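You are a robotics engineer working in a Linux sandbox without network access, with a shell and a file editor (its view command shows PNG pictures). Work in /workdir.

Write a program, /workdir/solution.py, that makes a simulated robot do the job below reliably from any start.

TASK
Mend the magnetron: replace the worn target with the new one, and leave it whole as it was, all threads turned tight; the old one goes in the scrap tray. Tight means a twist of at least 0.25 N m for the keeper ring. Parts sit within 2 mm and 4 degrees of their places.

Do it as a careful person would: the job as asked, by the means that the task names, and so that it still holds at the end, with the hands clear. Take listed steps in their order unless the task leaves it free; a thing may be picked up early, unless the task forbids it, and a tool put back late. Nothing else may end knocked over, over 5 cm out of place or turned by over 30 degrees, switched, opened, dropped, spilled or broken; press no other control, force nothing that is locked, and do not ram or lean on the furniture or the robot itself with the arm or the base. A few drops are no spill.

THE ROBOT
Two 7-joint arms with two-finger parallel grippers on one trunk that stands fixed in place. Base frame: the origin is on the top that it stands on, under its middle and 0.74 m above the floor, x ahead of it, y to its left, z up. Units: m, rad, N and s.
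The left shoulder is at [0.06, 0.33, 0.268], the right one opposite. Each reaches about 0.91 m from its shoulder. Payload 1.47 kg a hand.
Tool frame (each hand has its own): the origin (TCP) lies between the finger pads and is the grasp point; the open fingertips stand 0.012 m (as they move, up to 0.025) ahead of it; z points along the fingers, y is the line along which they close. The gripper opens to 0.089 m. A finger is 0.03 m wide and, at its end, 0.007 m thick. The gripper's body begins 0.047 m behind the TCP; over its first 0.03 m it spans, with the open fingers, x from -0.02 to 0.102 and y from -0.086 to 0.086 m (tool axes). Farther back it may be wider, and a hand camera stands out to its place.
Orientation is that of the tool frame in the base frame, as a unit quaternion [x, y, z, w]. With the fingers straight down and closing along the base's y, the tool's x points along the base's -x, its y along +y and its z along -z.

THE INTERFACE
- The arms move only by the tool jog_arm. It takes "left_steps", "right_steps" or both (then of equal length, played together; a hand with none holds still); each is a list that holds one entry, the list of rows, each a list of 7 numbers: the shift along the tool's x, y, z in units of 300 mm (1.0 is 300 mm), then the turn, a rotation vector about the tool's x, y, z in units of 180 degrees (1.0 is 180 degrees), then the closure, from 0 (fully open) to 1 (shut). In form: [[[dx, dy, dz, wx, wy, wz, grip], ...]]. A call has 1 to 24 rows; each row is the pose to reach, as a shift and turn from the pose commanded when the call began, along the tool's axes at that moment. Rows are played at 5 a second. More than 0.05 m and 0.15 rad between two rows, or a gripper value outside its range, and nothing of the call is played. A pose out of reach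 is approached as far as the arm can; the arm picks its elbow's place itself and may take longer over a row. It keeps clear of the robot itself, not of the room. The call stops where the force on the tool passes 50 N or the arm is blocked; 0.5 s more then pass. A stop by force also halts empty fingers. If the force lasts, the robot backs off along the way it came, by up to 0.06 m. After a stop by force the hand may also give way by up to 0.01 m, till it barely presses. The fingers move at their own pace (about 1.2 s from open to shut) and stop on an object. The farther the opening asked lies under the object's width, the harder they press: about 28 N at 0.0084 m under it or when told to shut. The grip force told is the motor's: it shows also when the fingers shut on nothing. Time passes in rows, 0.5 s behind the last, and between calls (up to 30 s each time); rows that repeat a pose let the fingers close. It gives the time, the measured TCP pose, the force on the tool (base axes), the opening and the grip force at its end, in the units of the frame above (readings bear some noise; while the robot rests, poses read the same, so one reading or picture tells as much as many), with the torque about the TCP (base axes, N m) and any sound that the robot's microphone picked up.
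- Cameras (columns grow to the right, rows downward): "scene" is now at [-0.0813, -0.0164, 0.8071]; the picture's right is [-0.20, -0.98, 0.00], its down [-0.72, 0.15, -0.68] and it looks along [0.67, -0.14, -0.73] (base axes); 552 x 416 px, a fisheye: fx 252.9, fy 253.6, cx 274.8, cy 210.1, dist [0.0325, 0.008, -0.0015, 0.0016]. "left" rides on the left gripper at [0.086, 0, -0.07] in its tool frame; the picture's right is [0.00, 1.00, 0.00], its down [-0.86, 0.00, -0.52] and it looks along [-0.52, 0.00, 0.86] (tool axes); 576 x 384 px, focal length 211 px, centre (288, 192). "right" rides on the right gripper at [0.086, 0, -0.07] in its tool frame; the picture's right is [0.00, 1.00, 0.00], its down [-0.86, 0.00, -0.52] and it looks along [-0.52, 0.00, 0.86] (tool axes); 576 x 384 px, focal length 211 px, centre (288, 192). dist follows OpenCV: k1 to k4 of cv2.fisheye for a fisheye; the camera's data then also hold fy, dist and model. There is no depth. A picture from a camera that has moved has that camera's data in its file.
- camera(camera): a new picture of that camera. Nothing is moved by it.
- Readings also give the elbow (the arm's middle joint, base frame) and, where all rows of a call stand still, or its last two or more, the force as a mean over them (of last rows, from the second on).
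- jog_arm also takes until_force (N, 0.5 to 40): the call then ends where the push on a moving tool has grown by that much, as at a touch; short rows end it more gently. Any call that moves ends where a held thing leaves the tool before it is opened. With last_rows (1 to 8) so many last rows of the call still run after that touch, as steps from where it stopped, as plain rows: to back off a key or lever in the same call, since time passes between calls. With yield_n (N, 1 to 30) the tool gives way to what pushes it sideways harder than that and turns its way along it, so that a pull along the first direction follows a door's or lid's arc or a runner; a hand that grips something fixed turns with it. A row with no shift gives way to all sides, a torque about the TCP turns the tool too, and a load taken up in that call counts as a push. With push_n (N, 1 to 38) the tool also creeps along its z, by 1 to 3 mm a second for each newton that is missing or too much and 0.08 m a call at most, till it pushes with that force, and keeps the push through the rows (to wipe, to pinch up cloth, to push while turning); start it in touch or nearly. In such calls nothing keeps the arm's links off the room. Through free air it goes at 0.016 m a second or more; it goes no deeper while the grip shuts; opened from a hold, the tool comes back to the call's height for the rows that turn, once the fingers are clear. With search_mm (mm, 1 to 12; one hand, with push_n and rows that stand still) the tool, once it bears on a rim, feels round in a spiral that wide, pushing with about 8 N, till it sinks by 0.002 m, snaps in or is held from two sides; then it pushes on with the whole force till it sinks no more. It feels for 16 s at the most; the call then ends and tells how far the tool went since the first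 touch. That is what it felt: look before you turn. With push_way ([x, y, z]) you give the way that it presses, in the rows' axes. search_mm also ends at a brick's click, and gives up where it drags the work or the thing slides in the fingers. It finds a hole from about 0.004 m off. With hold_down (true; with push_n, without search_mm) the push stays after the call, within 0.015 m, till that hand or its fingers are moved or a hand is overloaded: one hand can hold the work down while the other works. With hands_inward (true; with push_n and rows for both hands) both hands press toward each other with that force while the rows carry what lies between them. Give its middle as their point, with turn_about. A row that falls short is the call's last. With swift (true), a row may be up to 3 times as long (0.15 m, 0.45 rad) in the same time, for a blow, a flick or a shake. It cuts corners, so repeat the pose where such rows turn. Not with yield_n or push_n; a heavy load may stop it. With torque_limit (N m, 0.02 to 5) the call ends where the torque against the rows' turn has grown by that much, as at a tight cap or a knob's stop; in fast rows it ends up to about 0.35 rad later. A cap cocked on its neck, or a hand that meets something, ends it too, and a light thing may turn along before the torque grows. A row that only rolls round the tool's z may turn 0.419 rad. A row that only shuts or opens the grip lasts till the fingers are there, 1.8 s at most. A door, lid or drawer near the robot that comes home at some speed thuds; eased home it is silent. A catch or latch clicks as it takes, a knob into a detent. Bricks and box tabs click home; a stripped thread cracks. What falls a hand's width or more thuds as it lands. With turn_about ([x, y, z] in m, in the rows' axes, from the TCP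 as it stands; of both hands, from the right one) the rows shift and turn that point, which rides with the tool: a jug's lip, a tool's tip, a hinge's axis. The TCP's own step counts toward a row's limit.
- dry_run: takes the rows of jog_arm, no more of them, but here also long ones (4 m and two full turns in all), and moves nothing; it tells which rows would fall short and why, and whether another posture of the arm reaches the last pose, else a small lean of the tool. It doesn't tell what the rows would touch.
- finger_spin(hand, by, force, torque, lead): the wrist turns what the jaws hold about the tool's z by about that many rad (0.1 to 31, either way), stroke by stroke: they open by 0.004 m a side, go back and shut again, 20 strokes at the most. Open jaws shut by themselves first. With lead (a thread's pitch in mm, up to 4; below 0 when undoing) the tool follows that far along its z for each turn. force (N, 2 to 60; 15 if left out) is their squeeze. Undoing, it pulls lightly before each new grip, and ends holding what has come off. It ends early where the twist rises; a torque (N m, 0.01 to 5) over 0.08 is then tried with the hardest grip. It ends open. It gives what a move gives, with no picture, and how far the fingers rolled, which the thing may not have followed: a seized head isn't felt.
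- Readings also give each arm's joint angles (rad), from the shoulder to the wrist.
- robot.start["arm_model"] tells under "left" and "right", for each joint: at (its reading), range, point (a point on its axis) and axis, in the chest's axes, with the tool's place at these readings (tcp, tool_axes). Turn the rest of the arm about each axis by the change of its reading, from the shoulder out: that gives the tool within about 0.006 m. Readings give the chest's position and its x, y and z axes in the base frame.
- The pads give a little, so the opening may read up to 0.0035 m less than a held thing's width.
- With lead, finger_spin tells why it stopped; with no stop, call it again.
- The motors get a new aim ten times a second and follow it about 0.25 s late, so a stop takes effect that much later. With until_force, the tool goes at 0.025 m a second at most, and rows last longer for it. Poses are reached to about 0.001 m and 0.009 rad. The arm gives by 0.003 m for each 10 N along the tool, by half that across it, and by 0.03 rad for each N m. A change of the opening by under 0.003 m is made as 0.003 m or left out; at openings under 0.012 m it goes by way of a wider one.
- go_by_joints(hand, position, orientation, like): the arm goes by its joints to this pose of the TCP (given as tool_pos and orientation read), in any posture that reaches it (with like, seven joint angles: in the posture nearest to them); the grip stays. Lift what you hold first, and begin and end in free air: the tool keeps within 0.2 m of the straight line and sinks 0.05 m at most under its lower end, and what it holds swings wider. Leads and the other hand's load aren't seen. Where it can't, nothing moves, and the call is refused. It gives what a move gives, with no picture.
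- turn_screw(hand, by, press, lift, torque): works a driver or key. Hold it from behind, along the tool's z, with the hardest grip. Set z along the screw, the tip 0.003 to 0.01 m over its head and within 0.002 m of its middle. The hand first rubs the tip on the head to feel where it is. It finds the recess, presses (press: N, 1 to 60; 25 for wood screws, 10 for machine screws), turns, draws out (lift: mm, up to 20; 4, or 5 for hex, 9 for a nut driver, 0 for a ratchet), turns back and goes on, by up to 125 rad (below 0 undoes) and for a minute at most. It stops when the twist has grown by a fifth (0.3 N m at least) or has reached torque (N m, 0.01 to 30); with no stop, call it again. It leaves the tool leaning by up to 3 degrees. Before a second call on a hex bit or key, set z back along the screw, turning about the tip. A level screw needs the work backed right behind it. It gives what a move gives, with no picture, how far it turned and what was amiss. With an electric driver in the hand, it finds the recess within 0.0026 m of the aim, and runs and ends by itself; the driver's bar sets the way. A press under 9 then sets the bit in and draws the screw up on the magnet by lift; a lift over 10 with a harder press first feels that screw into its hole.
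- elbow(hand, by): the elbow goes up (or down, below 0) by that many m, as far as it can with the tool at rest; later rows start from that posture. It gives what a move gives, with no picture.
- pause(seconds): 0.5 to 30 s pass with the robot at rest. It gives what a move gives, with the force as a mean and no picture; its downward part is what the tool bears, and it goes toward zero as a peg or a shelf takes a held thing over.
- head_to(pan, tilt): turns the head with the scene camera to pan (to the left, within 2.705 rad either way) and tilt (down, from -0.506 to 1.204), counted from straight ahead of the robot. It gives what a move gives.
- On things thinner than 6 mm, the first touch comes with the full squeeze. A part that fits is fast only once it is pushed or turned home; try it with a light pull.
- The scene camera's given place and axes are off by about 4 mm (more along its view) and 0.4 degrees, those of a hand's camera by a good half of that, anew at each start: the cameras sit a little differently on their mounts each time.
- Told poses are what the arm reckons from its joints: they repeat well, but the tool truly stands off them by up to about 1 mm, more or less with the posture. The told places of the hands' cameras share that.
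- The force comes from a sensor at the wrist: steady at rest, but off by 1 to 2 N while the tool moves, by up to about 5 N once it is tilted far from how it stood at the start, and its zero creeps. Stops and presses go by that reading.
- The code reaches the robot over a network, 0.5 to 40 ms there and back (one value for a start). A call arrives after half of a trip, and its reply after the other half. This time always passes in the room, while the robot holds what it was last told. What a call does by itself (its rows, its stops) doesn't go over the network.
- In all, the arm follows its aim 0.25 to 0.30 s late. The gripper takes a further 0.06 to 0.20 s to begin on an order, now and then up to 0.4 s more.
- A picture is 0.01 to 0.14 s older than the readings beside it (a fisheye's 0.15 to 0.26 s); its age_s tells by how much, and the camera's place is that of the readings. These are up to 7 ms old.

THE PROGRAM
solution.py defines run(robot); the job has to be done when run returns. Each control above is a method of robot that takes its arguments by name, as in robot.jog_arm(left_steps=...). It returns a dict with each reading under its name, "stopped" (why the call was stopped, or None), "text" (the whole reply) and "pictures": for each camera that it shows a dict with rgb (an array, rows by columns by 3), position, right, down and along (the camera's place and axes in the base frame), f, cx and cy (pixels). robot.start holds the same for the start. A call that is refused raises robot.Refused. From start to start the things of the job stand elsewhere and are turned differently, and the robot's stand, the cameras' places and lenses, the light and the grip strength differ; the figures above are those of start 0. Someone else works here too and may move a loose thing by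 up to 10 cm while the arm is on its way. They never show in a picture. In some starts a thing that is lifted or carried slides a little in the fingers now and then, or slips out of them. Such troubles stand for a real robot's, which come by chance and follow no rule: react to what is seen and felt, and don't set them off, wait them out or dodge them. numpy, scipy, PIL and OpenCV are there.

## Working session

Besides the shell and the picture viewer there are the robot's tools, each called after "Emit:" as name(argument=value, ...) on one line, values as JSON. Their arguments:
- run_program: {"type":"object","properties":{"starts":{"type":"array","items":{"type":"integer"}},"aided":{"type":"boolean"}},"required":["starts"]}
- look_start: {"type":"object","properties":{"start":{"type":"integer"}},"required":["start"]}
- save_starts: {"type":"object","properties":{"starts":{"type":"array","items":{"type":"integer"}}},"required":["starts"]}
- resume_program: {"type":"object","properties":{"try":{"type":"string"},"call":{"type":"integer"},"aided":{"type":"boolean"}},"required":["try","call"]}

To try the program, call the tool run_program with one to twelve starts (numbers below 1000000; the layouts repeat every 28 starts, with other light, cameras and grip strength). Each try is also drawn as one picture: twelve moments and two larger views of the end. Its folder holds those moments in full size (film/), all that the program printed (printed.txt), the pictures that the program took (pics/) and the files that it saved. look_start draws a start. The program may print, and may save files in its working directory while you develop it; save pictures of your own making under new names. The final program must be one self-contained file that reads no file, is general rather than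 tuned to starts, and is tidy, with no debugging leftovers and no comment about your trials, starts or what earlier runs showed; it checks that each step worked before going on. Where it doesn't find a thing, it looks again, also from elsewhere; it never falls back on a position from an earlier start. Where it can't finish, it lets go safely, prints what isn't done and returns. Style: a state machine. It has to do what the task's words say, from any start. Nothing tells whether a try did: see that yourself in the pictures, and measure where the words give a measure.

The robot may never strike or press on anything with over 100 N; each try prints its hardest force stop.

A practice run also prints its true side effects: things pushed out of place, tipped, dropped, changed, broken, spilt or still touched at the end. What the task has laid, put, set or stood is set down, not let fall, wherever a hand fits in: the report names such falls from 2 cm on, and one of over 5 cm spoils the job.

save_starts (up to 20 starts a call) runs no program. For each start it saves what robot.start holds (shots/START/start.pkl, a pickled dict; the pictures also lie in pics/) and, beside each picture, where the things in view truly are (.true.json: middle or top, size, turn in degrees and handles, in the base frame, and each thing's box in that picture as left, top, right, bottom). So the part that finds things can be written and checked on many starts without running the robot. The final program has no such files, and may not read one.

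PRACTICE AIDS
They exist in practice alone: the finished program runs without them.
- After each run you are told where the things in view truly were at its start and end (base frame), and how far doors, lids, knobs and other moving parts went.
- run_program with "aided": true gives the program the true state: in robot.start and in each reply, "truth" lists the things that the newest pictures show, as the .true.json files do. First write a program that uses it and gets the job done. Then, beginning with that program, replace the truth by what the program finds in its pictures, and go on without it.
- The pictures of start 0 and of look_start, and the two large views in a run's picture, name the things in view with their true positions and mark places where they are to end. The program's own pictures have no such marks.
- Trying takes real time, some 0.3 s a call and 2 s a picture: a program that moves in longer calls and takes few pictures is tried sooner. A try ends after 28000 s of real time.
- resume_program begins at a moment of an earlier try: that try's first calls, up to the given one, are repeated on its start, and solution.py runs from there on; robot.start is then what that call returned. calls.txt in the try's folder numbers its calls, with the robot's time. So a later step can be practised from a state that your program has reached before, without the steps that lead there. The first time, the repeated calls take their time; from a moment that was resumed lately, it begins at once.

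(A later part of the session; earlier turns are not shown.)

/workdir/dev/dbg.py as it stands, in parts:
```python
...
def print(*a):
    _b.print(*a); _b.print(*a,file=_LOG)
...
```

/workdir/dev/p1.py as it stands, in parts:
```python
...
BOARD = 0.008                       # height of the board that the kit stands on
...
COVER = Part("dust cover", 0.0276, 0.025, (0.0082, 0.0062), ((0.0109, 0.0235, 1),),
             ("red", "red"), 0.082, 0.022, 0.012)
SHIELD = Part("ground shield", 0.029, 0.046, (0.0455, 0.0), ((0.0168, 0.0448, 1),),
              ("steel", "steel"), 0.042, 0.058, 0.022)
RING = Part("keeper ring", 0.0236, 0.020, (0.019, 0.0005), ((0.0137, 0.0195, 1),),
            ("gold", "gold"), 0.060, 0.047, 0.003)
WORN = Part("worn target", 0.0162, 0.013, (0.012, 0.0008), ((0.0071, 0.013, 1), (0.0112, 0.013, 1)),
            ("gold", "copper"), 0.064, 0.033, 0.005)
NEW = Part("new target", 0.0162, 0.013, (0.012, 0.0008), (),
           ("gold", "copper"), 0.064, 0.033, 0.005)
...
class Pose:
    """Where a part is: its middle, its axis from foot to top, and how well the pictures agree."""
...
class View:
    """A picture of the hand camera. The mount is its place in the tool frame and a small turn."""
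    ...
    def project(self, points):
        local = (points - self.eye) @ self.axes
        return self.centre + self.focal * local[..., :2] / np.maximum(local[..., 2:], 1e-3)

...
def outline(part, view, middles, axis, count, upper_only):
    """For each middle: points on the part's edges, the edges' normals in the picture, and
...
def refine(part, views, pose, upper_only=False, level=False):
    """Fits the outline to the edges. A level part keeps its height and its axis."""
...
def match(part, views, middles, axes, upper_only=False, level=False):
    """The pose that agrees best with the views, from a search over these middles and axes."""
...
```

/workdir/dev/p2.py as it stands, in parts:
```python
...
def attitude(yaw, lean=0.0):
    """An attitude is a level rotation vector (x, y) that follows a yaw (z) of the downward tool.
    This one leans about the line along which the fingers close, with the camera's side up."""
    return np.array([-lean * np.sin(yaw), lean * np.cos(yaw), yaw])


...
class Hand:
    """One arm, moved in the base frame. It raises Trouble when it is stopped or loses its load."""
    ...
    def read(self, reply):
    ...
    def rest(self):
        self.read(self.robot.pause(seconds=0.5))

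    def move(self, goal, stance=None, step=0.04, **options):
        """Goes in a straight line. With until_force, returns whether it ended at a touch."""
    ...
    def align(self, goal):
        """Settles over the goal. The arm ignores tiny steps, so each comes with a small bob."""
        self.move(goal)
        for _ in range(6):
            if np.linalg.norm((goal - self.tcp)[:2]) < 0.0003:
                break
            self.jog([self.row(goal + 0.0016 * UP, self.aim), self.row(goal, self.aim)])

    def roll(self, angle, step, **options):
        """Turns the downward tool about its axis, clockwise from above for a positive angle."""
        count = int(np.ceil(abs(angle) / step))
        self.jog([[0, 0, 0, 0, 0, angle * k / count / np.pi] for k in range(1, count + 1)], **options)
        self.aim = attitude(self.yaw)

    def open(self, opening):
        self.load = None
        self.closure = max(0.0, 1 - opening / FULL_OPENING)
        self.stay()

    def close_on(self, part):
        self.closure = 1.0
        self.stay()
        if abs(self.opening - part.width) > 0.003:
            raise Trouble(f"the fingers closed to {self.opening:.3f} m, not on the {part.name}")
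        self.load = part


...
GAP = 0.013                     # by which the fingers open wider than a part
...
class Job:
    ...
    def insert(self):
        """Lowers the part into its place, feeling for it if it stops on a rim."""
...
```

```bash
cd /workdir && awk '/^@ unscrew/,/^@ park/' runs/024_start1/log.txt | grep -E 'push_n|^@' | cut -c1-230; awk '/^@ screw/,/^@ locate/' runs/024_start1/log.txt | grep -E 'push_n|^@' | cut -c1-260
```

```text
@ unscrew keeper ring t=131 tries 1
  [132.3] jog4 c=1.00 {'push_n': 6, 'push_way': [0, 0, -1]} p=[0.51, -0.1889, 0.0861] w=0.0475 F=[5.8, 1.3, -9.2] M=[0.02, -0.02, -0.07] q7=1.494 
  [141.4] jog5 c=1.00 {'push_n': 12} p=[0.5103, -0.1899, 0.0861] w=0.0472 F=[-6.8, -0.3, 13.1] M=[-0.01, 0.09, -0.06] q7=1.829 
  [143.7] jog9 c=1.00 {'push_n': 5, 'torque_limit': 0.2} p=[0.5098, -0.1903, 0.0868] w=0.0472 F=[-4.0, -1.7, 6.1] M=[-0.06, 0.0, -0.05] q7=-0.564 
  [145.1] jog4 c=1.00 {'push_n': 6, 'push_way': [0, 0, -1]} p=[0.5086, -0.191, 0.0867] w=0.0472 F=[-2.5, -2.2, -6.0] M=[-0.01, 0.0, 0.03] q7=-0.564 
  [158.3] jog11 c=1.00 {'push_n': 5, 'torque_limit': 0.2} p=[0.5081, -0.1914, 0.0871] w=0.0472 F=[-5.4, -1.7, 2.6] M=[-0.26, 0.03, -0.05] q7=-0.6 
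  [159.6] jog4 c=1.00 {'push_n': 6, 'push_way': [0, 0, -1]} p=[0.5081, -0.1914, 0.0871] w=0.0472 F=[-4.2, -2.5, -6.7] M=[-0.17, -0.05, 0.03] q7=-0.602 
  [173.6] jog11 c=1.00 {'push_n': 5, 'torque_limit': 0.2} p=[0.5081, -0.1911, 0.0868] w=0.0475 F=[-4.9, -2.5, 3.0] M=[-0.27, 0.02, -0.05] q7=-0.635 
  [174.9] jog4 c=1.00 {'push_n': 6, 'push_way': [0, 0, -1]} p=[0.5081, -0.1911, 0.0869] w=0.0475 F=[-3.1, -2.5, -6.3] M=[-0.22, 0.02, -0.01] q7=-0.637 
  [189.1] jog11 c=1.00 {'push_n': 5, 'torque_limit': 0.2} p=[0.508, -0.1916, 0.0891] w=0.0475 F=[-6.6, -3.1, 4.6] M=[-0.23, 0.05, -0.05] q7=-0.675 
  [190.4] jog4 c=1.00 {'push_n': 6, 'push_way': [0, 0, -1]} p=[0.508, -0.1915, 0.0891] w=0.0475 F=[-3.5, -3.0, -4.0] M=[-0.21, 0.02, -0.02] q7=-0.677 
  [204.8] jog11 c=1.00 {'push_n': 5, 'torque_limit': 0.2} p=[0.5085, -0.1909, 0.0886] w=0.0475 F=[-5.9, -2.2, 5.2] M=[-0.07, 0.09, -0.06] q7=-0.707 
  [206.1] jog4 c=1.00 {'push_n': 6, 'push_way': [0, 0, -1]} p=[0.5082, -0.191, 0.0886] w=0.0475 F=[-2.9, -2.6, -6.5] M=[-0.05, 0.09, 0.0] q7=-0.707 
  [219.9] jog11 c=1.00 {'push_n': 5, 'torque_limit': 0.2} p=[0.5075, -0.1919, 0.0908] w=0.0472 F=[-8.6, -2.8, 4.9] M=[-0.26, 0.07, -0.05] q7=-0.719 
  [221.3] jog4 c=1.00 {'push_n': 6, 'push_way': [0, 0, -1]} p=[0.5086, -0.1906, 0.0907] w=0.0472 F=[-8.2, -2.2, -5.7] M=[-0.23, 0.05, -0.02] q7=-0.721 
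  [236.2] jog11 c=1.00 {'push_n': 5, 'torque_limit': 0.2} p=[0.5101, -0.1897, 0.0903] w=0.0468 F=[-2.7, 0.6, 4.8] M=[-0.05, 0.02, -0.03] q7=-0.735 
  [237.5] jog4 c=1.00 {'push_n': 6, 'push_way': [0, 0, -1]} p=[0.5099, -0.1902, 0.0982] w=0.0468 F=[0.1, 0.5, -1.0] M=[-0.07, 0.02, -0.01] q7=-0.721 
@ lift keeper ring t=238 tries 1
@ park keeper ring t=239 tries 1
@ screw keeper ring t=411 tries 1
  [425.2] jog13 c=1.00 {'push_n': 5, 'torque_limit': 0.2} p=[0.5095, -0.1894, 0.0903] w=0.0475 F=[-2.5, 3.3, 6.2] M=[-0.06, 0.07, 0.02] q7=2.941 
  [444.8] jog13 c=1.00 {'push_n': 5, 'torque_limit': 0.2} p=[0.5097, -0.1893, 0.0892] w=0.0475 F=[-3.1, 1.7, 5.1] M=[0.1, 0.25, 0.03] q7=2.913 
  [458.4] jog13 c=1.00 {'push_n': 5, 'torque_limit': 0.2} p=[0.5101, -0.1894, 0.0883] w=0.0475 F=[-1.6, 1.9, 3.6] M=[-0.08, 0.09, 0.02] q7=2.882 
  [472.5] jog13 c=1.00 {'push_n': 5, 'torque_limit': 0.2} p=[0.51, -0.1893, 0.0878] w=0.0472 F=[-2.4, 1.5, 6.2] M=[-0.03, 0.14, 0.03] q7=2.861 
  [486.3] jog13 c=1.00 {'push_n': 5, 'torque_limit': 0.2} p=[0.5099, -0.1894, 0.087] w=0.0468 F=[0.9, 2.9, 2.9] M=[0.02, 0.13, 0.01] q7=2.831 
  [505.4] jog13 c=1.00 {'push_n': 5, 'torque_limit': 0.2} p=[0.5101, -0.1893, 0.0861] w=0.0468 F=[-0.4, 1.7, 4.4] M=[0.1, 0.27, 0.02] q7=2.826 
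  [518.6] jog13 c=1.00 {'push_n': 5, 'torque_limit': 0.2} p=[0.5093, -0.1897, 0.0861] w=0.0468 F=[-2.0, 1.7, 1.5] M=[-0.05, -0.04, -0.29] q7=0.197 stopped in row 4 (right hand): the torque grew by the amount asked; the commanded pose is now the measured one
@ tighten keeper ring t=519 tries 1
  [531.3] jog24 c=1.00 {'push_n': 12, 'torque_limit': 0.375} p=[0.511, -0.1919, 0.0801] w=0.0468 F=[1.6, 2.1, 0.2] M=[0.12, -0.31, 0.0] q7=1.37 stopped in row 19 (right hand): the torque grew by the amount asked; the commanded pose is now the measured one
@   release foot 0.0535 held [ 0.   0.  16.6] F [1.6 2.1 0.2] Mz 0.0 att [-0.   -0.    2.16]
@ locate keeper ring t=534 tries 1
```

```bash
cd /workdir && for s in 1 9 26 4; do echo == $s; awk '/^@ screw/,/^@ locate/' runs/024_start$s/log.txt | tail -n 16 | grep -v 'jog2 ' | cut -c1-200 | sed 's/stopped in//; s/(right hand).*//' ; done
```

```text
== 1
  [513.8] jog5 c=0.33  p=[0.5089, -0.1902, 0.0859] w=0.0605 F=[0.2, 0.2, 0.0] M=[-0.04, 0.04, -0.01] q7=-0.171 
  [514.6] jog1 c=0.33  p=[0.5098, -0.1906, 0.0862] w=0.0605 F=[0.1, 0.3, 0.1] M=[-0.04, 0.03, -0.01] q7=-0.176 
  [517.5] jog1 c=1.00  p=[0.5094, -0.1897, 0.0865] w=0.0468 F=[-0.9, 2.8, 0.6] M=[0.26, 0.23, 0.0] q7=-0.173 
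  [518.6] jog13 c=1.00 {'push_n': 5, 'torque_limit': 0.2} p=[0.5093, -0.1897, 0.0861] w=0.0468 F=[-2.0, 1.7, 1.5] M=[-0.05, -0.04, -0.29] q7=0.197  row 4 
@ tighten keeper ring t=519 tries 1
  [519.8] jog1 c=0.33  p=[0.5093, -0.1897, 0.0861] w=0.0605 F=[0.1, 0.3, 0.1] M=[-0.04, 0.03, 0.0] q7=0.197 
  [521.9] jog7 c=0.33  p=[0.5091, -0.1902, 0.0866] w=0.0605 F=[-0.1, 0.5, 0.1] M=[-0.07, 0.0, -0.02] q7=0.946 
  [522.6] jog1 c=0.33  p=[0.5096, -0.1913, 0.0859] w=0.0605 F=[-0.2, 0.2, 0.3] M=[-0.04, -0.02, -0.02] q7=0.937 
  [525.5] jog1 c=1.00  p=[0.5096, -0.1899, 0.0866] w=0.0468 F=[1.8, 2.7, 0.3] M=[-0.01, 0.16, 0.1] q7=0.948 
  [531.3] jog24 c=1.00 {'push_n': 12, 'torque_limit': 0.375} p=[0.511, -0.1919, 0.0801] w=0.0468 F=[1.6, 2.1, 0.2] M=[0.12, -0.31, 0.0] q7=1.37  row 19 
@   release foot 0.0535 held [ 0.   0.  16.6] F [1.6 2.1 0.2] Mz 0.0 att [-0.   -0.    2.16]
  [533.3] jog1 c=0.33  p=[0.511, -0.1919, 0.0799] w=0.0601 F=[0.0, 0.3, 0.2] M=[-0.04, 0.01, -0.01] q7=1.372 
@ locate keeper ring t=534 tries 1
== 9
  [571.6] jog1 c=1.00  p=[0.5598, -0.1889, 0.0859] w=0.0472 F=[-0.6, -0.6, -0.2] M=[0.04, -0.09, -0.02] q7=-0.188 
  [572.8] jog13 c=1.00 {'push_n': 5, 'torque_limit': 0.2} p=[0.5596, -0.1891, 0.0853] w=0.0468 F=[-1.1, -0.7, -0.4] M=[0.17, -0.06, -0.07] q7=0.227  row 4 
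@ tighten keeper ring t=573 tries 1
  [574.0] jog1 c=0.33  p=[0.5601, -0.1889, 0.0855] w=0.0596 F=[-0.5, -0.4, -0.2] M=[0.08, -0.04, 0.03] q7=0.222 
  [576.0] jog7 c=0.33  p=[0.5594, -0.1896, 0.0863] w=0.0596 F=[-0.7, -0.5, 0.0] M=[0.07, -0.06, 0.02] q7=0.906 
  [576.8] jog1 c=0.33  p=[0.56, -0.1884, 0.0865] w=0.0596 F=[-0.6, -0.4, -0.3] M=[0.09, -0.06, 0.02] q7=0.897 
  [580.7] jog1 c=1.00  p=[0.5599, -0.1891, 0.0854] w=0.0468 F=[-1.1, -0.2, 0.0] M=[-0.09, -0.13, -0.12] q7=0.897 
  [582.4] jog24 c=1.00 {'push_n': 12, 'torque_limit': 0.375} p=[0.5607, -0.19, 0.084] w=0.0472 F=[-1.3, -1.4, 0.8] M=[0.15, -0.14, -0.18] q7=0.958  row 4 
@   release foot 0.0586 held [ 0.   0.  15.4] F [-1.3 -1.4  0.8] Mz -0.18 att [-0.01 -0.01  2.54]
  [583.5] jog1 c=0.33  p=[0.5607, -0.19, 0.084] w=0.0596 F=[-0.8, -0.6, -0.4] M=[0.09, -0.07, 0.02] q7=0.949 
@ locate keeper ring t=585 tries 1
== 26
  [506.1] jog5 c=0.33  p=[0.5109, -0.1882, 0.0862] w=0.0596 F=[0.5, 0.4, -0.4] M=[-0.04, 0.05, 0.0] q7=-0.152 
  [506.8] jog1 c=0.33  p=[0.5105, -0.1884, 0.0862] w=0.0596 F=[0.2, 0.3, -0.7] M=[-0.03, 0.03, 0.0] q7=-0.152 
  [508.5] jog1 c=1.00  p=[0.5106, -0.1885, 0.0863] w=0.0466 F=[0.0, 0.1, -0.6] M=[0.04, -0.04, -0.04] q7=-0.15 
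  [509.6] jog13 c=1.00 {'push_n': 5, 'torque_limit': 0.2} p=[0.5106, -0.1882, 0.0858] w=0.0466 F=[2.5, 1.7, -0.5] M=[-0.06, -0.07, -0.34] q7=0.23  row 4 
@ tighten keeper ring t=510 tries 1
  [510.8] jog1 c=0.33  p=[0.5106, -0.1885, 0.0862] w=0.0603 F=[0.2, 0.2, -0.8] M=[-0.02, 0.03, 0.0] q7=0.211 
  [512.7] jog7 c=0.33  p=[0.5108, -0.1881, 0.086] w=0.0603 F=[0.3, -0.1, -0.8] M=[0.01, 0.04, 0.0] q7=0.955 
  [513.5] jog1 c=0.33  p=[0.5106, -0.188, 0.0858] w=0.0603 F=[0.3, 0.0, -0.6] M=[0.01, 0.04, 0.0] q7=0.956 
  [517.2] jog1 c=1.00  p=[0.5104, -0.1888, 0.0862] w=0.0466 F=[-0.4, 0.3, 0.2] M=[-0.39, 0.07, -0.07] q7=0.946 
  [523.2] jog24 c=1.00 {'push_n': 12, 'torque_limit': 0.375} p=[0.5117, -0.1909, 0.0786] w=0.0466 F=[-1.8, -0.6, 0.1] M=[0.31, -0.44, 0.02] q7=1.389  row 20 
@   release foot 0.0524 held [ 0.   0.  16.2] F [-1.8 -0.6  0.1] Mz 0.02 att [-0.   -0.    2.15]
  [524.4] jog1 c=0.33  p=[0.5117, -0.191, 0.0785] w=0.0599 F=[0.1, -0.1, -0.3] M=[0.02, 0.0, -0.01] q7=1.389 
@ locate keeper ring t=525 tries 1
== 4
  [509.2] jog1 c=0.33  p=[0.5074, -0.1895, 0.086] w=0.0605 F=[-0.1, 0.6, 0.6] M=[-0.11, -0.04, -0.01] q7=2.037 
  [513.9] jog21 c=0.33  p=[0.5075, -0.1888, 0.0841] w=0.0605 F=[0.4, 0.2, 0.9] M=[-0.05, 0.05, -0.01] q7=-0.258 
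  [515.5] jog5 c=0.33  p=[0.5081, -0.1886, 0.0865] w=0.0605 F=[0.7, 1.2, 0.6] M=[-0.19, 0.09, -0.01] q7=-0.766 
  [516.2] jog1 c=0.33  p=[0.5077, -0.1892, 0.0865] w=0.0605 F=[0.4, 0.9, 0.4] M=[-0.14, 0.05, -0.01] q7=-0.764 
  [518.1] jog1 c=1.00  p=[0.5075, -0.1889, 0.0866] w=0.0473 F=[0.4, 0.7, 0.7] M=[-0.15, 0.1, -0.06] q7=-0.764 
  [519.3] jog13 c=1.00 {'push_n': 5, 'torque_limit': 0.2} p=[0.5077, -0.1889, 0.0862] w=0.0468 F=[1.1, 1.1, 0.7] M=[-0.29, 0.04, -0.02] q7=-0.424  row 4 
@ tighten keeper ring t=519 tries 1
  [520.5] jog1 c=0.33  p=[0.5076, -0.1889, 0.0861] w=0.0605 F=[0.2, 0.8, 0.5] M=[-0.13, 0.01, -0.01] q7=-0.428 
  [522.4] jog7 c=0.33  p=[0.5078, -0.1896, 0.0868] w=0.0605 F=[0.2, 0.6, 0.8] M=[-0.11, 0.01, -0.02] q7=0.248 
  [523.2] jog1 c=0.33  p=[0.5074, -0.1889, 0.0856] w=0.0605 F=[0.4, 1.0, 1.0] M=[-0.16, 0.04, -0.02] q7=0.248 
  [525.1] jog1 c=1.00  p=[0.5072, -0.1892, 0.0856] w=0.0473 F=[1.3, 0.5, 0.7] M=[-0.08, -0.04, -0.02] q7=0.248 
  [526.9] jog24 c=1.00 {'push_n': 12, 'torque_limit': 0.375} p=[0.5078, -0.1894, 0.0843] w=0.0473 F=[-0.3, 1.0, 1.6] M=[-0.17, 0.13, -0.29] q7=0.305  row 5 
@   release foot 0.0587 held [ 0.   0.  15.6] F [-0.3  1.   1.6] Mz -0.29 att [-0.   -0.    2.53]
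  [528.1] jog1 c=0.33  p=[0.5077, -0.1894, 0.0842] w=0.0599 F=[0.3, 0.8, 0.3] M=[-0.14, 0.04, -0.01] q7=0.302 
@ locate keeper ring t=529 tries 1
```

```bash
cd /workdir && awk '/^@ insert new target/,/^@ sight keeper/' runs/024_start9/log.txt | grep -v 'jog2 c=1.00  ' | cut -c1-190 | sed 's/(right hand).*//' | head -40; echo; grep -B4 -A12 'left the fingers' runs/024_start26/log.txt | cut -c1-190 | grep -v ' jog[0-9] c=0';  grep -B4 -A12 'left the fingers' runs/024_start4/log.txt | cut -c1-190| grep -v ' jog[0-9] c=0'
```

```text
@ insert new target t=325 tries 1
  [326.9] jog6 c=1.00  p=[0.582, -0.2872, 0.1147] w=0.0328 F=[-0.5, -0.6, -0.8] M=[0.1, -0.06, 0.01] q7=1.025 
  [328.7] jog6 c=1.00  p=[0.5602, -0.1889, 0.1137] w=0.0328 F=[-0.4, -0.8, -0.8] M=[0.14, -0.05, 0.0] q7=1.208 
  [329.8]  p=[0.5602, -0.189, 0.1137] w=0.0328 F=[-0.5, -0.8, -0.9] M=[0.15, -0.06, 0.0] q7=1.206 
@   k36 match[13] new target [ 0.5601 -0.1905  0.091 ] tilt 3 q 0.96 | err [ 0.1 -1.5  1. ] tilt 0 0.1s
  [330.7] jog1 c=1.00  p=[0.5593, -0.1872, 0.1018] w=0.0328 F=[-0.7, -0.8, -0.5] M=[0.14, -0.08, -0.01] q7=1.203 
  [338.2] jog7 c=1.00 {'until_force': 3} p=[0.5595, -0.1869, 0.0978] w=0.0328 F=[-0.1, -0.8, 0.4] M=[0.13, -0.05, 0.0] q7=1.201 stopped in row 4 
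  [345.9] jog4 c=1.00 {'push_n': 5, 'search_mm': 3} p=[0.5599, -0.1879, 0.0957] w=0.0328 F=[-1.1, -0.8, 1.3] M=[0.14, -0.03, 0.01] q7=1.187 stopped in row 4 
INSERT: the new target doesn't go into its place
@ park new target t=346 tries 2
  [350.0] jog12 c=1.00  p=[0.3499, -0.2582, 0.1122] w=0.0328 F=[-0.5, -0.8, -0.7] M=[0.13, -0.05, -0.01] q7=1.056 
  [351.2] jog3 c=1.00  p=[0.3504, -0.2596, 0.0527] w=0.0328 F=[-0.6, -0.8, -0.7] M=[0.13, -0.06, 0.01] q7=0.99 
  [353.5] jog15 c=1.00 {'until_force': 3} p=[0.3501, -0.2597, 0.0394] w=0.0328 F=[-0.3, -1.1, -0.1] M=[0.13, -0.04, 0.01] q7=0.972 stopped in row 9 
@   release foot 0.0102 held [ 1.5  0.  22.7] F [-0.3 -1.1 -0.1] Mz 0.01 att [0.   0.   1.57]
  [354.7] jog1 c=0.48  p=[0.3501, -0.2597, 0.0393] w=0.0461 F=[-0.5, -0.7, 0.3] M=[0.12, -0.04, 0.0] q7=0.972 
  [355.7] jog2 c=0.48  p=[0.3508, -0.2591, 0.0517] w=0.0461 F=[-0.5, -1.0, 0.2] M=[0.16, -0.04, -0.01] q7=0.993 
@ sight new target t=356 tries 2
  [356.9] jog3 c=0.48  p=[0.3508, -0.2588, 0.1406] w=0.0461 F=[-0.5, -0.7, 0.3] M=[0.12, -0.04, 0.01] q7=1.087 
  [359.7] jog7 c=0.48  p=[0.5583, -0.118, 0.1397] w=0.0461 F=[-0.6, -0.8, 0.2] M=[0.13, -0.07, 0.0] q7=1.374 
  [360.7]  p=[0.5582, -0.118, 0.1395] w=0.0461 F=[-0.6, -0.9, 0.4] M=[0.14, -0.08, 0.0] q7=1.374 
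  [361.9] jog3 c=0.48  p=[0.5602, -0.2044, 0.1403] w=0.0461 F=[-0.7, -0.7, 0.4] M=[0.1, -0.08, -0.01] q7=1.201 
  [363.0]  p=[0.5602, -0.2044, 0.1403] w=0.0461 F=[-0.5, -0.6, 0.3] M=[0.1, -0.04, 0.0] q7=1.201 
@   k38 match[1] target seat [ 0.5597 -0.1893  0.0619] tilt 3 q 0.80 0.1s
@ locate new target t=363 tries 2
  [365.0] jog6 c=0.48  p=[0.3504, -0.1922, 0.1395] w=0.0461 F=[-0.5, -0.7, 0.4] M=[0.12, -0.06, 0.0] q7=1.26 
  [366.1]  p=[0.3509, -0.192, 0.1396] w=0.0461 F=[-0.6, -0.7, 0.3] M=[0.12, -0.08, 0.01] q7=1.26 
  [367.5] jog3 c=0.48  p=[0.3495, -0.276, 0.1403] w=0.0461 F=[-0.7, -0.9, 0.0] M=[0.14, -0.08, -0.01] q7=1.056 
  [368.5]  p=[0.3494, -0.276, 0.1401] w=0.0461 F=[-0.5, -0.7, 0.2] M=[0.12, -0.06, -0.01] q7=1.058 
@   k40 match[1] new target [ 0.3498 -0.2591  0.0132] tilt 3 q 0.98 | err [-0.2 -0.1 -1.8] tilt 0 0.1s
@   k40 match[13] new target [ 0.3498 -0.2591  0.0132] tilt 3 q 0.98 | err [-0.2 -0.1 -1.8] tilt 0 0.4s
@ grip new target t=368 tries 3
  [370.3] jog1 c=0.48  p=[0.3494, -0.276, 0.1401] w=0.0461 F=[-0.7, -0.6, 0.3] M=[0.11, -0.07, -0.01] q7=1.058 
  [371.1] jog1 c=0.48  p=[0.3503, -0.2592, 0.1399] w=0.0461 F=[-0.4, -0.7, 0.3] M=[0.12, -0.04, 0.0] q7=1.089 
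  [372.2] jog3 c=0.48  p=[0.3487, -0.2588, 0.0531] w=0.0461 F=[-0.5, -0.7, 0.3] M=[0.12, -0.04, -0.01] q7=1.028 
  [373.2] jog2 c=0.48  p=[0.3506, -0.2587, 0.0547] w=0.0461 F=[-0.5, -0.6, 0.3] M=[0.1, -0.05, 0.0] q7=1.019 
  [374.2] jog2 c=0.48  p=[0.3499, -0.2595, 0.053] w=0.0461 F=[-0.9, -0.6, 0.2] M=[0.1, -0.1, -0.01] q7=1.009 
  [375.2] jog2 c=0.48  p=[0.3499, -0.2593, 0.0534] w=0.0461 F=[-0.7, -0.7, 0.3] M=[0.11, -0.08, -0.01] q7=1.014 
  [376.6] jog4 c=0.48 {'until_force': 4} p=[0.3495, -0.2589, 0.0374] w=0.0461 F=[-0.7, -0.6, 0.4] M=[0.12, -0.07, 0.0] q7=0.995 
  [378.2] jog1 c=1.00  p=[0.3493, -0.259, 0.0374] w=0.0 F=[-0.6, -0.7, 0.4] M=[0.12, -0.06, 0.01] q7=0.998 
GRIP: the fingers closed to 0.000 m, not on the new target

  [71.9] jog4 c=1.00  p=[0.5115, -0.1904, 0.1254] w=0.0218 F=[-0.3, -0.3, -0.5] M=[0.04, -0.04, 0.01] q7=1.248 
@ park dust cover t=72 tries 1
  [72.9] jog2 c=1.00  p=[0.511, -0.1906, 0.1404] w=0.0218 F=[0.0, -0.4, -0.1] M=[0.07, 0.01, 0.01] q7=1.269 
  [75.4] jog12 c=1.00  p=[0.318, -0.1819, 0.1392] w=0.0 F=[0.1, -0.5, -0.1] M=[0.07, 0.02, 0.0] q7=1.365 stopped in row 11 (right hand): the held thing left the tool; the commanded pose is n
PARK: the dust cover has left the fingers
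@ recover dust cover t=75 tries 2
@ sight dust cover t=77 tries 2
@ locate dust cover t=77 tries 2
  [78.8]  p=[0.3178, -0.1116, 0.14] w=0.0348 F=[-0.1, -0.1, -0.3] M=[0.02, -0.02, 0.0] q7=1.517 
  [81.0]  p=[0.3191, -0.1959, 0.1401] w=0.0348 F=[-0.1, -0.5, -0.6] M=[0.07, -0.01, 0.01] q7=1.33 
@   k19 match[1] dust cover [ 0.3046 -0.1941  0.0149] tilt 12 q 0.00 | err [-53.4 -11.1  -6.1] tilt 0 0.0s
@   k19 match[13] dust cover [ 0.3323 -0.1901  0.0607] tilt 32 q 0.06 | err [-25.7  -7.1  39.7] tilt 0 0.2s
  [83.7]  p=[0.3563, -0.1126, 0.1399] w=0.0348 F=[-0.3, -0.5, -0.2] M=[0.07, -0.05, 0.0] q7=1.48 
@ lift new target t=334 tries 1
  [335.6] jog3 c=1.00  p=[0.696, -0.2823, 0.0429] w=0.0325 F=[-0.4, 0.5, -1.0] M=[-0.09, -0.06, -0.02] q7=1.14 
@ insert new target t=336 tries 1
  [337.0] jog6 c=1.00  p=[0.6964, -0.2828, 0.1035] w=0.0 F=[0.3, 0.2, 0.1] M=[-0.03, 0.05, -0.03] q7=1.173 stopped in row 6 (right hand): the held thing left the tool; the commanded pose is 
INSERT: the new target has left the fingers
@ recover new target t=337 tries 2
@ sight new target t=339 tries 2
  [342.3]  p=[0.5073, -0.1192, 0.1392] w=0.0459 F=[0.0, 0.7, 0.2] M=[-0.11, 0.0, -0.01] q7=1.379 
  [344.5]  p=[0.5071, -0.2036, 0.14] w=0.0459 F=[-0.1, 0.8, 0.6] M=[-0.14, -0.01, -0.02] q7=1.218 
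@   k37 match[1] target seat [ 0.5074 -0.1888  0.0627] tilt 5 q 0.82 0.1s
@ locate new target t=344 tries 2
  [348.0]  p=[0.6969, -0.2124, 0.14] w=0.0459 F=[-0.4, 0.8, 0.6] M=[-0.14, -0.07, -0.02] q7=1.312 
```

```bash
cd /workdir && cat > dev/ov.py <<'EOF'
import sys,runpy,pickle,numpy as np,cv2
sys.path.insert(0,'/workdir/dev')
G={}
exec(open('/workdir/dev/p1.py').read()+open('/workdir/dev/p2.py').read(),G)
globals().update({k:v for k,v in G.items() if not k.startswith('__')})
np.set_printoptions(precision=4,suppress=True,linewidth=200)
def load(run,k):
    tag,p,R,w,c,T=pickle.load(open(f'/workdir/runs/{run}/k{k:02d}.pkl','rb'))
    v=View(c,p,R,w,c['mount']); v.tag=tag; v.T={t['name']:t for t in T}
    return v
def crop(v,part,pose,half=60,s=6,draw=True,upper=False):
    c=np.round(v.project(pose.middle)).astype(int)
    x0,y0=max(c[0]-half,0),max(c[1]-half,0)
    im=np.zeros((2*half,2*half,3),np.uint8); r=v.rgb[y0:y0+2*half,x0:x0+2*half]; im[:r.shape[0],:r.shape[1]]=r
    im=cv2.resize(im,None,fx=s,fy=s,interpolation=cv2.INTER_CUBIC)
    if draw:
        pts,px,n,vis=(a[0] for a in outline(part,v,pose.middle[None],pose.axis,64,upper))
        for q in px[vis]: cv2.circle(im,tuple(np.round((q-[x0,y0]+.5)*s).astype(int).tolist()),1,(0,255,255),-1)
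    return im
def save(name,ims,cols=None):
    cols=cols or len(ims); ims=list(ims)
    while len(ims)%cols: ims.append(ims[0]*0)
    cv2.imwrite('/workdir/v/'+name,np.vstack([np.hstack(ims[i:i+cols]) for i in range(0,len(ims),cols)])[...,::-1])
EOF
grep -A12 '^@ locate new target' runs/024_start9/log.txt | grep '@' | head -4; grep -B1 '^@ lift new' runs/024_start9/log.txt | head -2 | cut -c1-150
cat > dev/t20.py <<'EOF'
from ov import *
ims=[]
for run,k,m in (('024_start9',36,[0.5601,-0.1905,0.091]),('024_start1',40,[0.5104,-0.1917,0.0903])):
    v=load(run,k); p=refine(NEW,[v],Pose(np.array(m))); print(v.tcp,p,v.T['new target']['centre'])
    ims.append(crop(v,NEW,p,50,6))
save('a.png',ims)
EOF
cd dev && python3 t20.py
```

```text
@ locate new target t=304 tries 0
@   k35 match[1] new target [ 0.5826 -0.2875  0.0139] tilt 1 q 0.89 | err [-0.4 -0.5 -1.1] tilt 0 0.1s
@   k35 match[13] new target [ 0.5826 -0.2875  0.0139] tilt 1 q 0.90 | err [-0.4 -0.5 -1.1] tilt 0 0.5s
@ grip new target t=312 tries 1
  [323.9] jog1 c=1.00  p=[0.5829, -0.2873, 0.0381] w=0.0328 F=[-0.3, -0.6, 0.7] M=[0.13, -0.05, 0.0] q7=0.969 
@ lift new target t=324 tries 1
[ 0.5602 -0.189   0.1137] Pose(middle=array([ 0.5601, -0.1905,  0.091 ]), axis=array([ 0.0237, -0.0372,  0.999 ]), quality=np.float64(0.9583333333333334)) [0.56, -0.189, 0.09]
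[ 0.5107 -0.1898  0.1122] Pose(middle=array([ 0.5104, -0.1917,  0.0903]), axis=array([ 0.0103, -0.043 ,  0.999 ]), quality=np.float64(0.927536231884058)) [0.511, -0.191, 0.09]
```

View /workdir/v/a.png

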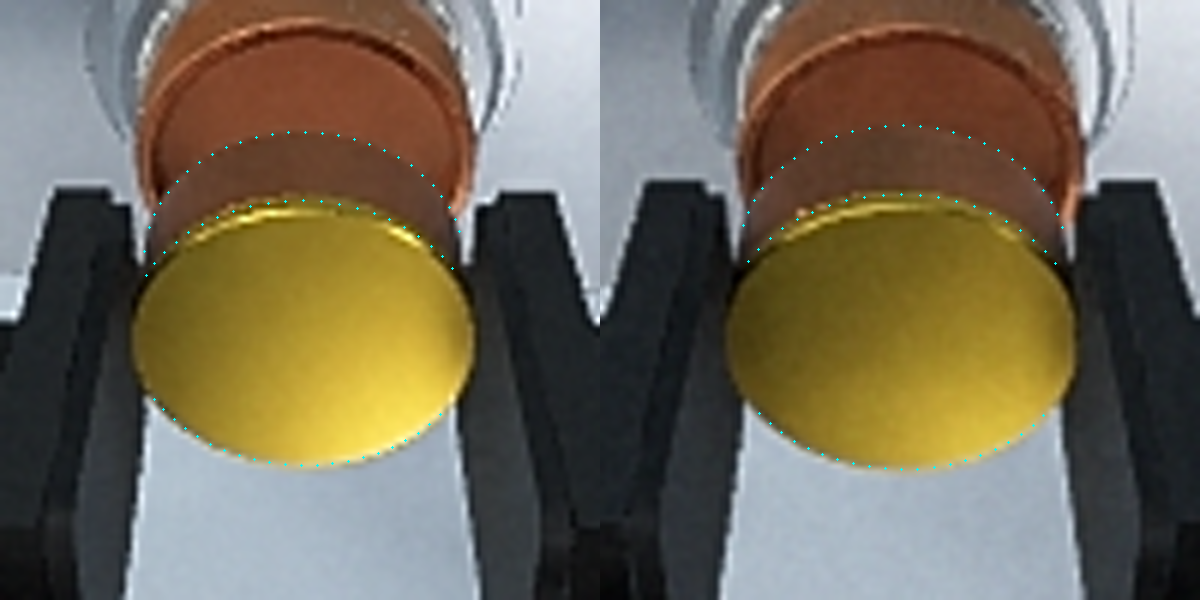

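```bash
cd /workdir && cat > dev/t21.py <<'EOF'
from ov import *
import re,glob
P={p.name:p for p in (COVER,SHIELD,RING,NEW,WORN)}
for run in sys.argv[1:]:
  for f in sorted(glob.glob(f'/workdir/runs/{run}_*/log.txt')):
    L=open(f).read().split('\n'); r=f.split('/')[-2]; est=None
    for i,l in enumerate(L):
        m=re.match(r'@   k(\d+) match\[\d+\] (.*?) \[(.*?)\]',l)
        if l.startswith('@ lift'): gp=np.array(eval(re.search(r'p=(\[.*?\])',L[i-1]).group(1))); ge=est
        if l.startswith('@ ') and not l.startswith('@  '): state=l.split()[1]
        if m:
            est=np.array(m.group(3).split(),float)
            if state=='insert':
                part=P[m.group(2)]; v=load(r,int(m.group(1)))
                hz=gp[2]-BOARD-part.height/2
                mid=np.array([*est[:2],v.tcp[2]-hz])
                p=refine(part,[v],Pose(mid),False,True)
                T=np.array(v.T[part.name]['centre']) if part.name in v.T else mid*np.nan
                f=lambda q:np.round((q-v.tcp)[:2]*1e3,1)
                print(r,part.name[:6],'geo',np.round((ge-gp)[:2]*1e3,1),'free',f(est),'dz %.1f'%((est[2]-mid[2])*1e3),'level',f(p.middle),'q %.2f'%p.quality,'true',f(T),'dz %.1f'%((T[2]-mid[2])*1e3))
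EOF
cd dev && python3 t21.py 024; cd ..; for s in 1 9 26 4; do grep -E "search_mm|release foot" runs/024_start$s/log.txt | tail -n +5 | cut -c1-150; done
```

```text
024_start1 new ta geo [ 0.3 -0.3] free [-0.3 -1.9] dz 0.9 level [-0.3 -1.4] q 0.56 true [ 0.3 -1.2] dz 0.6
024_start1 keeper geo [-0.2 -0.7] free [-0.2 -1.5] dz 0.1 level [-0.2 -1.5] q 0.87 true [ 0.4 -1. ] dz -0.0
024_start1 ground geo [-0.4 -0.3] free [-0.1 -0.4] dz -0.4 level [-0.1 -0.9] q 0.83 true [-0.4 -0.9] dz 0.4
024_start1 dust c geo [-0.2 -0.3] free [ 0.2 -0.7] dz -0.2 level [ 0.2 -1. ] q 0.83 true [-0.1 -0.2] dz -0.3
024_start26 new ta geo [ 0.2 -0.1] free [ 0.1 -2.2] dz 0.2 level [ 0.4 -2.5] q 0.69 true [-0.8 -1.6] dz -0.5
024_start26 keeper geo [-0.2 -0.1] free [ 0.2 -0.4] dz 0.1 level [ 0.3 -0.5] q 0.68 true [-0.5 -0.5] dz -0.0
024_start26 ground geo [-0.2  0.2] free [0.3 0.6] dz -0.1 level [0.3 0.3] q 0.73 true [-0.2  0.9] dz -0.3
024_start26 dust c geo [-0.5  0.2] free [0.3 0.6] dz -1.1 level [ 0.  -0.5] q 0.70 true [-0.7  0.1] dz -0.1
024_start4 new ta geo [-0.3 -0.5] free [-0.1 -1.2] dz 0.7 level [-0.1 -0.9] q 0.59 true [ 0.7 -1.1] dz -0.5
024_start4 keeper geo [-0.2 -0.1] free [-0.1 -1. ] dz 0.5 level [-0.2 -0.8] q 0.84 true [ 0.3 -2.1] dz -0.1
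024_start4 ground geo [-0.2 -0.1] free [-0.3  0.2] dz -0.2 level [-0.3 -0. ] q 0.89 true [ 0.  -0.8] dz 0.5
024_start4 dust c geo [-0.5 -0.3] free [-0.3  0.7] dz -0.1 level [-0.3  0.4] q 0.76 true [ 0.4 -0.4] dz 0.3
024_start9 new ta geo [-0.3 -0.2] free [-0.1 -1.5] dz 0.9 level [-0.1 -1. ] q 0.66 true [-0.2  0. ] dz -0.1
024_start9 new ta geo [-0.3 -0.4] free [ 0. -1.] dz 0.9 level [ 0.1 -0.4] q 0.58 true [-0.2  0.3] dz 0.6
024_start9 keeper geo [-0.3  0.5] free [ 0.  -0.1] dz 0.7 level [-0.   0.5] q 0.89 true [0.  0.3] dz 0.4
024_start9 ground geo [0.  0.2] free [-0.1  0.2] dz -0.4 level [-0.1 -0.2] q 0.94 true [-0.7  0.2] dz -0.2
024_start9 dust c geo [-0.1 -0.6] free [-0.4 -0.1] dz -0.2 level [-0.3 -0.4] q 0.85 true [-0.6 -0.2] dz -0.2
@   release foot 0.0085 held [-2.7  0.  23.3] F [0.  0.4 1.3] Mz 0.0 att [-0.45  0.    1.58]
  [368.5] jog4 c=1.00 {'push_n': 5, 'search_mm': 3} p=[0.5095, -0.1891, 0.0933] w=0.0328 F=[0.9, 1.0, 0.7] M=[-0.08, 0.0, 0.0] q7=2.126 stopped in row
@   release foot 0.0649 held [ 1.9  0.  21.9] F [0.9 1.  0.7] Mz 0.0 att [0.01 0.   1.58]
  [410.9] jog4 c=1.00 {'push_n': 5, 'search_mm': 3} p=[0.5096, -0.1886, 0.0906] w=0.0472 F=[-0.2, 0.9, 1.3] M=[-0.05, -0.07, 0.0] q7=2.164 stopped in 
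@   release foot 0.0535 held [ 0.   0.  16.6] F [1.6 2.1 0.2] Mz 0.0 att [-0.   -0.    2.16]
@   release foot 0.0417 held [ 0.4  0.  21.1] F [-0.4  0.1  0.1] Mz -0.01 att [ 0.   -0.    1.57]
@   release foot 0.0818 held [ 0.8 -0.  24.7] F [-0.3  0.   0.5] Mz -0.01 att [-0.   -0.    1.57]
  [345.9] jog4 c=1.00 {'push_n': 5, 'search_mm': 3} p=[0.5599, -0.1879, 0.0957] w=0.0328 F=[-1.1, -0.8, 1.3] M=[0.14, -0.03, 0.01] q7=1.187 stopped in
@   release foot 0.0102 held [ 1.5  0.  22.7] F [-0.3 -1.1 -0.1] Mz 0.01 att [0.   0.   1.57]
@   release foot 0.0650 held [ 0.9  0.  21.6] F [-0.7 -1.2  0.3] Mz 0.0 att [-0.    0.    1.57]
@   release foot 0.0586 held [ 0.   0.  15.4] F [-1.3 -1.4  0.8] Mz -0.18 att [-0.01 -0.01  2.54]
@   release foot 0.0415 held [-0.3  0.  20. ] F [-0.5 -0.7 -0.1] Mz 0.02 att [ 0.   -0.    1.57]
@   release foot 0.0816 held [ 0.1  0.  24.4] F [-0.9 -0.7  0.2] Mz 0.0 att [-0.    0.    1.58]
@   release foot 0.0644 held [ 2.2  0.  23.4] F [-0.4 -0.3 -0.1] Mz -0.01 att [-0.    0.    1.57]
@   release foot 0.0524 held [ 0.   0.  16.2] F [-1.8 -0.6  0.1] Mz 0.02 att [-0.   -0.    2.15]
@   release foot 0.0419 held [-0.5 -0.  20.8] F [ 0.4  0.2 -0.2] Mz 0.01 att [ 0.   -0.    1.58]
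@   release foot 0.0813 held [-0.7 -0.  25.5] F [ 0.6  0.1 -0.1] Mz -0.01 att [-0.   -0.    1.57]
  [384.1] jog4 c=1.00 {'push_n': 5, 'search_mm': 3} p=[0.5081, -0.1887, 0.0938] w=0.0325 F=[-0.9, 0.1, 1.1] M=[-0.09, -0.08, -0.03] q7=1.201 stopped i
@   release foot 0.0646 held [ 1.1  0.  22.7] F [-0.9  0.1  1.1] Mz -0.03 att [-0.    0.01  1.59]
  [420.8] jog4 c=1.00 {'push_n': 5, 'search_mm': 3} p=[0.5077, -0.1884, 0.0905] w=0.0473 F=[0.3, 0.7, 1.7] M=[-0.18, -0.07, -0.01] q7=1.234 stopped in
@   release foot 0.0587 held [ 0.   0.  15.6] F [-0.3  1.   1.6] Mz -0.29 att [-0.   -0.    2.53]
@   release foot 0.0420 held [-0.2  0.  19.9] F [0.1 0.6 1.4] Mz -0.01 att [0.   0.   1.57]
@   release foot 0.0818 held [-0.6  0.  24.6] F [0.3 0.7 0.6] Mz -0.02 att [0.   0.   1.57]
```

```bash
cd /workdir && grep -E ' (517\.5|518\.6) s' runs/024_start1/calls.txt; grep -E ' (571\.6|572\.8) s' runs/024_start9/calls.txt; cat > dev/e31.py <<'EOF'

def run(robot):
    h=Hand(robot,'right'); h.attitude=h.aim=attitude(3.7); h.read(robot.start); h.closure=1.0; h.aim=attitude(h.yaw)
    p0=h.tcp.copy()
    def ring():
        r=robot.camera(camera='right'); return [(t['name'][:4],t['yaw']) for t in r['truth'] if t['name'] in('keeper ring','magnetron')]
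    def regrip(yaw):
        h.open(RING.width+GAP); h.move(p0,attitude(yaw)); h.align(p0); z=h.twist; h.close_on(RING); print('regrip zero',z,'closed',h.twist,h.force,ring())
    print(ring())
    h.roll(3.1,0.25,push_n=5,torque_limit=0.2); print('stop',h.twist,h.yaw,ring())
    regrip(2.6)
    for k in range(14):
        h.roll(0.025,0.025); a=h.twist; h.rest(); b=h.twist; h.rest()
        print(k,'yaw %.3f'%h.yaw,a,b,h.twist,h.force,h.tcp,ring() if k%3==2 else '')
    regrip(1.6)
    for k in range(14):
        h.roll(-0.025,0.025); a=h.twist; h.rest()
        print(k,'yaw %.3f'%h.yaw,a,h.twist,h.force,h.tcp,ring() if k%3==2 else '')
EOF
cat dev/p1.py dev/p2.py dev/e31.py > solution.py
```

```text
360 517.5 s jog_arm
361 518.6 s jog_arm
418 571.6 s jog_arm
419 572.8 s jog_arm
```

Emit:
resume_program(try="024_start1", call=360, aided=true)

```text
start 1: the program ran to its end; ended at 603 s after 98 calls; force stops 0; side effects: sh keeper is still touched; picture: runs/025_start1/film.png
truly, at the start (base frame, m): new target middle [0.561, -0.293, 0.014], turned -175.0 degrees; ground shield middle [0.51, -0.19, 0.065], turned 0.0 degrees; dust cover middle [0.51, -0.19, 0.095], turned 0.0 degrees; scrap top [0.763, -0.214, 0.012], turned 70.0 degrees; magnetron leaflet middle [0.613, 0.172, 0.133], turned 7.0 degrees; grey kit board middle [0.51, -0.13, 0.004], turned 0.0 degrees; magnetron middle [0.51, -0.19, 0.038], turned 0.0 degrees
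truly, at the end (base frame, m): new target middle [0.509, -0.19, 0.07], turned -172.0 degrees; ground shield middle [0.35, -0.111, 0.031], turned 0.0 degrees; dust cover middle [0.291, -0.18, 0.021], turned 0.0 degrees; keeper ring middle [0.509, -0.189, 0.07], turned 21.0 degrees; scrap top [0.763, -0.214, 0.012], turned 70.0 degrees; magnetron middle [0.509, -0.189, 0.038], turned -1.0 degrees; grey kit board middle [0.51, -0.13, 0.004], turned 0.0 degrees; scrap tray middle [0.763, -0.214, 0.022], turned 70.0 degrees; magnetron leaflet middle [0.613, 0.172, 0.133], turned 7.0 degrees
[('keep', 49.0), ('magn', -1.0)]
stop -0.56 3.3600357561102276 [('keep', 20.0), ('magn', -1.0)]
regrip zero -0.01 closed -0.23 [0.  0.2 0.4] [('keep', 20.0), ('magn', -1.0)]
0 yaw 2.585 0.22 0.14 0.19 [-1.2  1.5  0.8] [ 0.5094 -0.1895  0.0866] 
1 yaw 2.561 0.44 0.2 0.26 [ 0.2 -0.2  0.1] [ 0.5095 -0.1895  0.0866] 
2 yaw 2.539 0.5 0.43 0.34 [0.2 0.  0.2] [ 0.5094 -0.1895  0.0865] [('keep', 20.0), ('magn', -1.0)]
3 yaw 2.515 0.56 0.53 0.31 [ 0.3 -0.1  0. ] [ 0.5094 -0.1894  0.0865] 
4 yaw 2.486 0.53 0.25 0.4 [ 2.5 -0.5  0.2] [ 0.5096 -0.1896  0.0865] 
5 yaw 2.465 0.54 0.3 0.38 [0.2 1.2 0. ] [ 0.5094 -0.1894  0.0864] [('keep', 19.0), ('magn', -2.0)]
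6 yaw 2.435 0.54 0.26 0.11 [-1.4 -0.5  0.4] [ 0.5094 -0.1894  0.0864] 
7 yaw 2.416 0.56 0.26 0.1 [-1.8  0.   0.6] [ 0.5092 -0.1894  0.0863] 
8 yaw 2.385 0.41 0.4 0.26 [0.1 0.4 0.7] [ 0.5096 -0.1897  0.0863] [('keep', 19.0), ('magn', -2.0)]
9 yaw 2.362 0.51 0.29 0.34 [0.4 1.2 0.2] [ 0.5094 -0.1895  0.0862] 
10 yaw 2.336 0.43 0.33 0.25 [0.1 0.9 0.6] [ 0.5092 -0.1894  0.0862] 
11 yaw 2.312 0.46 0.39 0.23 [2.  3.6 0.1] [ 0.5093 -0.1895  0.0861] [('keep', 19.0), ('magn', -2.0)]
12 yaw 2.288 0.4 0.2 -0.02 [-1.6  0.2  1.9] [ 0.5092 -0.1894  0.0861] 
13 yaw 2.257 0.39 0.05 0.12 [0.  1.  0.7] [ 0.5095 -0.1897  0.086 ] 
regrip zero -0.02 closed 0.08 [-1.   0.2  0.3] [('keep', 18.0), ('magn', -2.0)]
0 yaw 1.623 -0.24 -0.03 [-0.4 -0.6  1.6] [ 0.5098 -0.19    0.0864] 
1 yaw 1.651 -0.21 0.08 [-1.4 -0.3  1.8] [ 0.5099 -0.19    0.0864] 
2 yaw 1.673 -0.24 -0.05 [-2.2 -0.3  0.6] [ 0.5099 -0.1901  0.0864] [('keep', 19.0), ('magn', -2.0)]
3 yaw 1.691 -0.57 -0.44 [ 1.1 -0.2  0.2] [ 0.5099 -0.1903  0.0864] 
4 yaw 1.719 -0.63 -0.29 [-2.7 -0.2  0.5] [ 0.5098 -0.19    0.0863] 
5 yaw 1.736 -0.68 -0.44 [-0.8  0.   0. ] [ 0.5098 -0.1902  0.0862] [('keep', 19.0), ('magn', -2.0)]
6 yaw 1.759 -0.62 -0.4 [-0.2 -1.1  1.3] [ 0.5097 -0.1907  0.0859] 
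7 yaw 1.789 -0.65 -0.51 [-0.6  0.4  0.7] [ 0.5097 -0.1903  0.0858] 
8 yaw 1.817 -0.61 -0.48 [-1.6  0.3  1.3] [ 0.5097 -0.1904  0.0858] [('keep', 20.0), ('magn', -1.0)]
9 yaw 1.843 -0.54 -0.38 [-1.2 -1.2  1.1] [ 0.5098 -0.1908  0.0857] 
10 yaw 1.865 -0.52 -0.42 [ 3.  -1.4  0. ] [ 0.5097 -0.1904  0.0857] 
11 yaw 1.895 -0.39 -0.29 [ 1.6  0.8 -0.1] [ 0.5097 -0.1901  0.0858] [('keep', 20.0), ('magn', -1.0)]
12 yaw 1.919 -0.51 -0.29 [-1.1 -0.4  1.5] [ 0.5097 -0.1903  0.0858] 
13 yaw 1.943 -0.49 -0.41 [-1.8 -0.3  1.5] [ 0.5098 -0.1904  0.0857]
```

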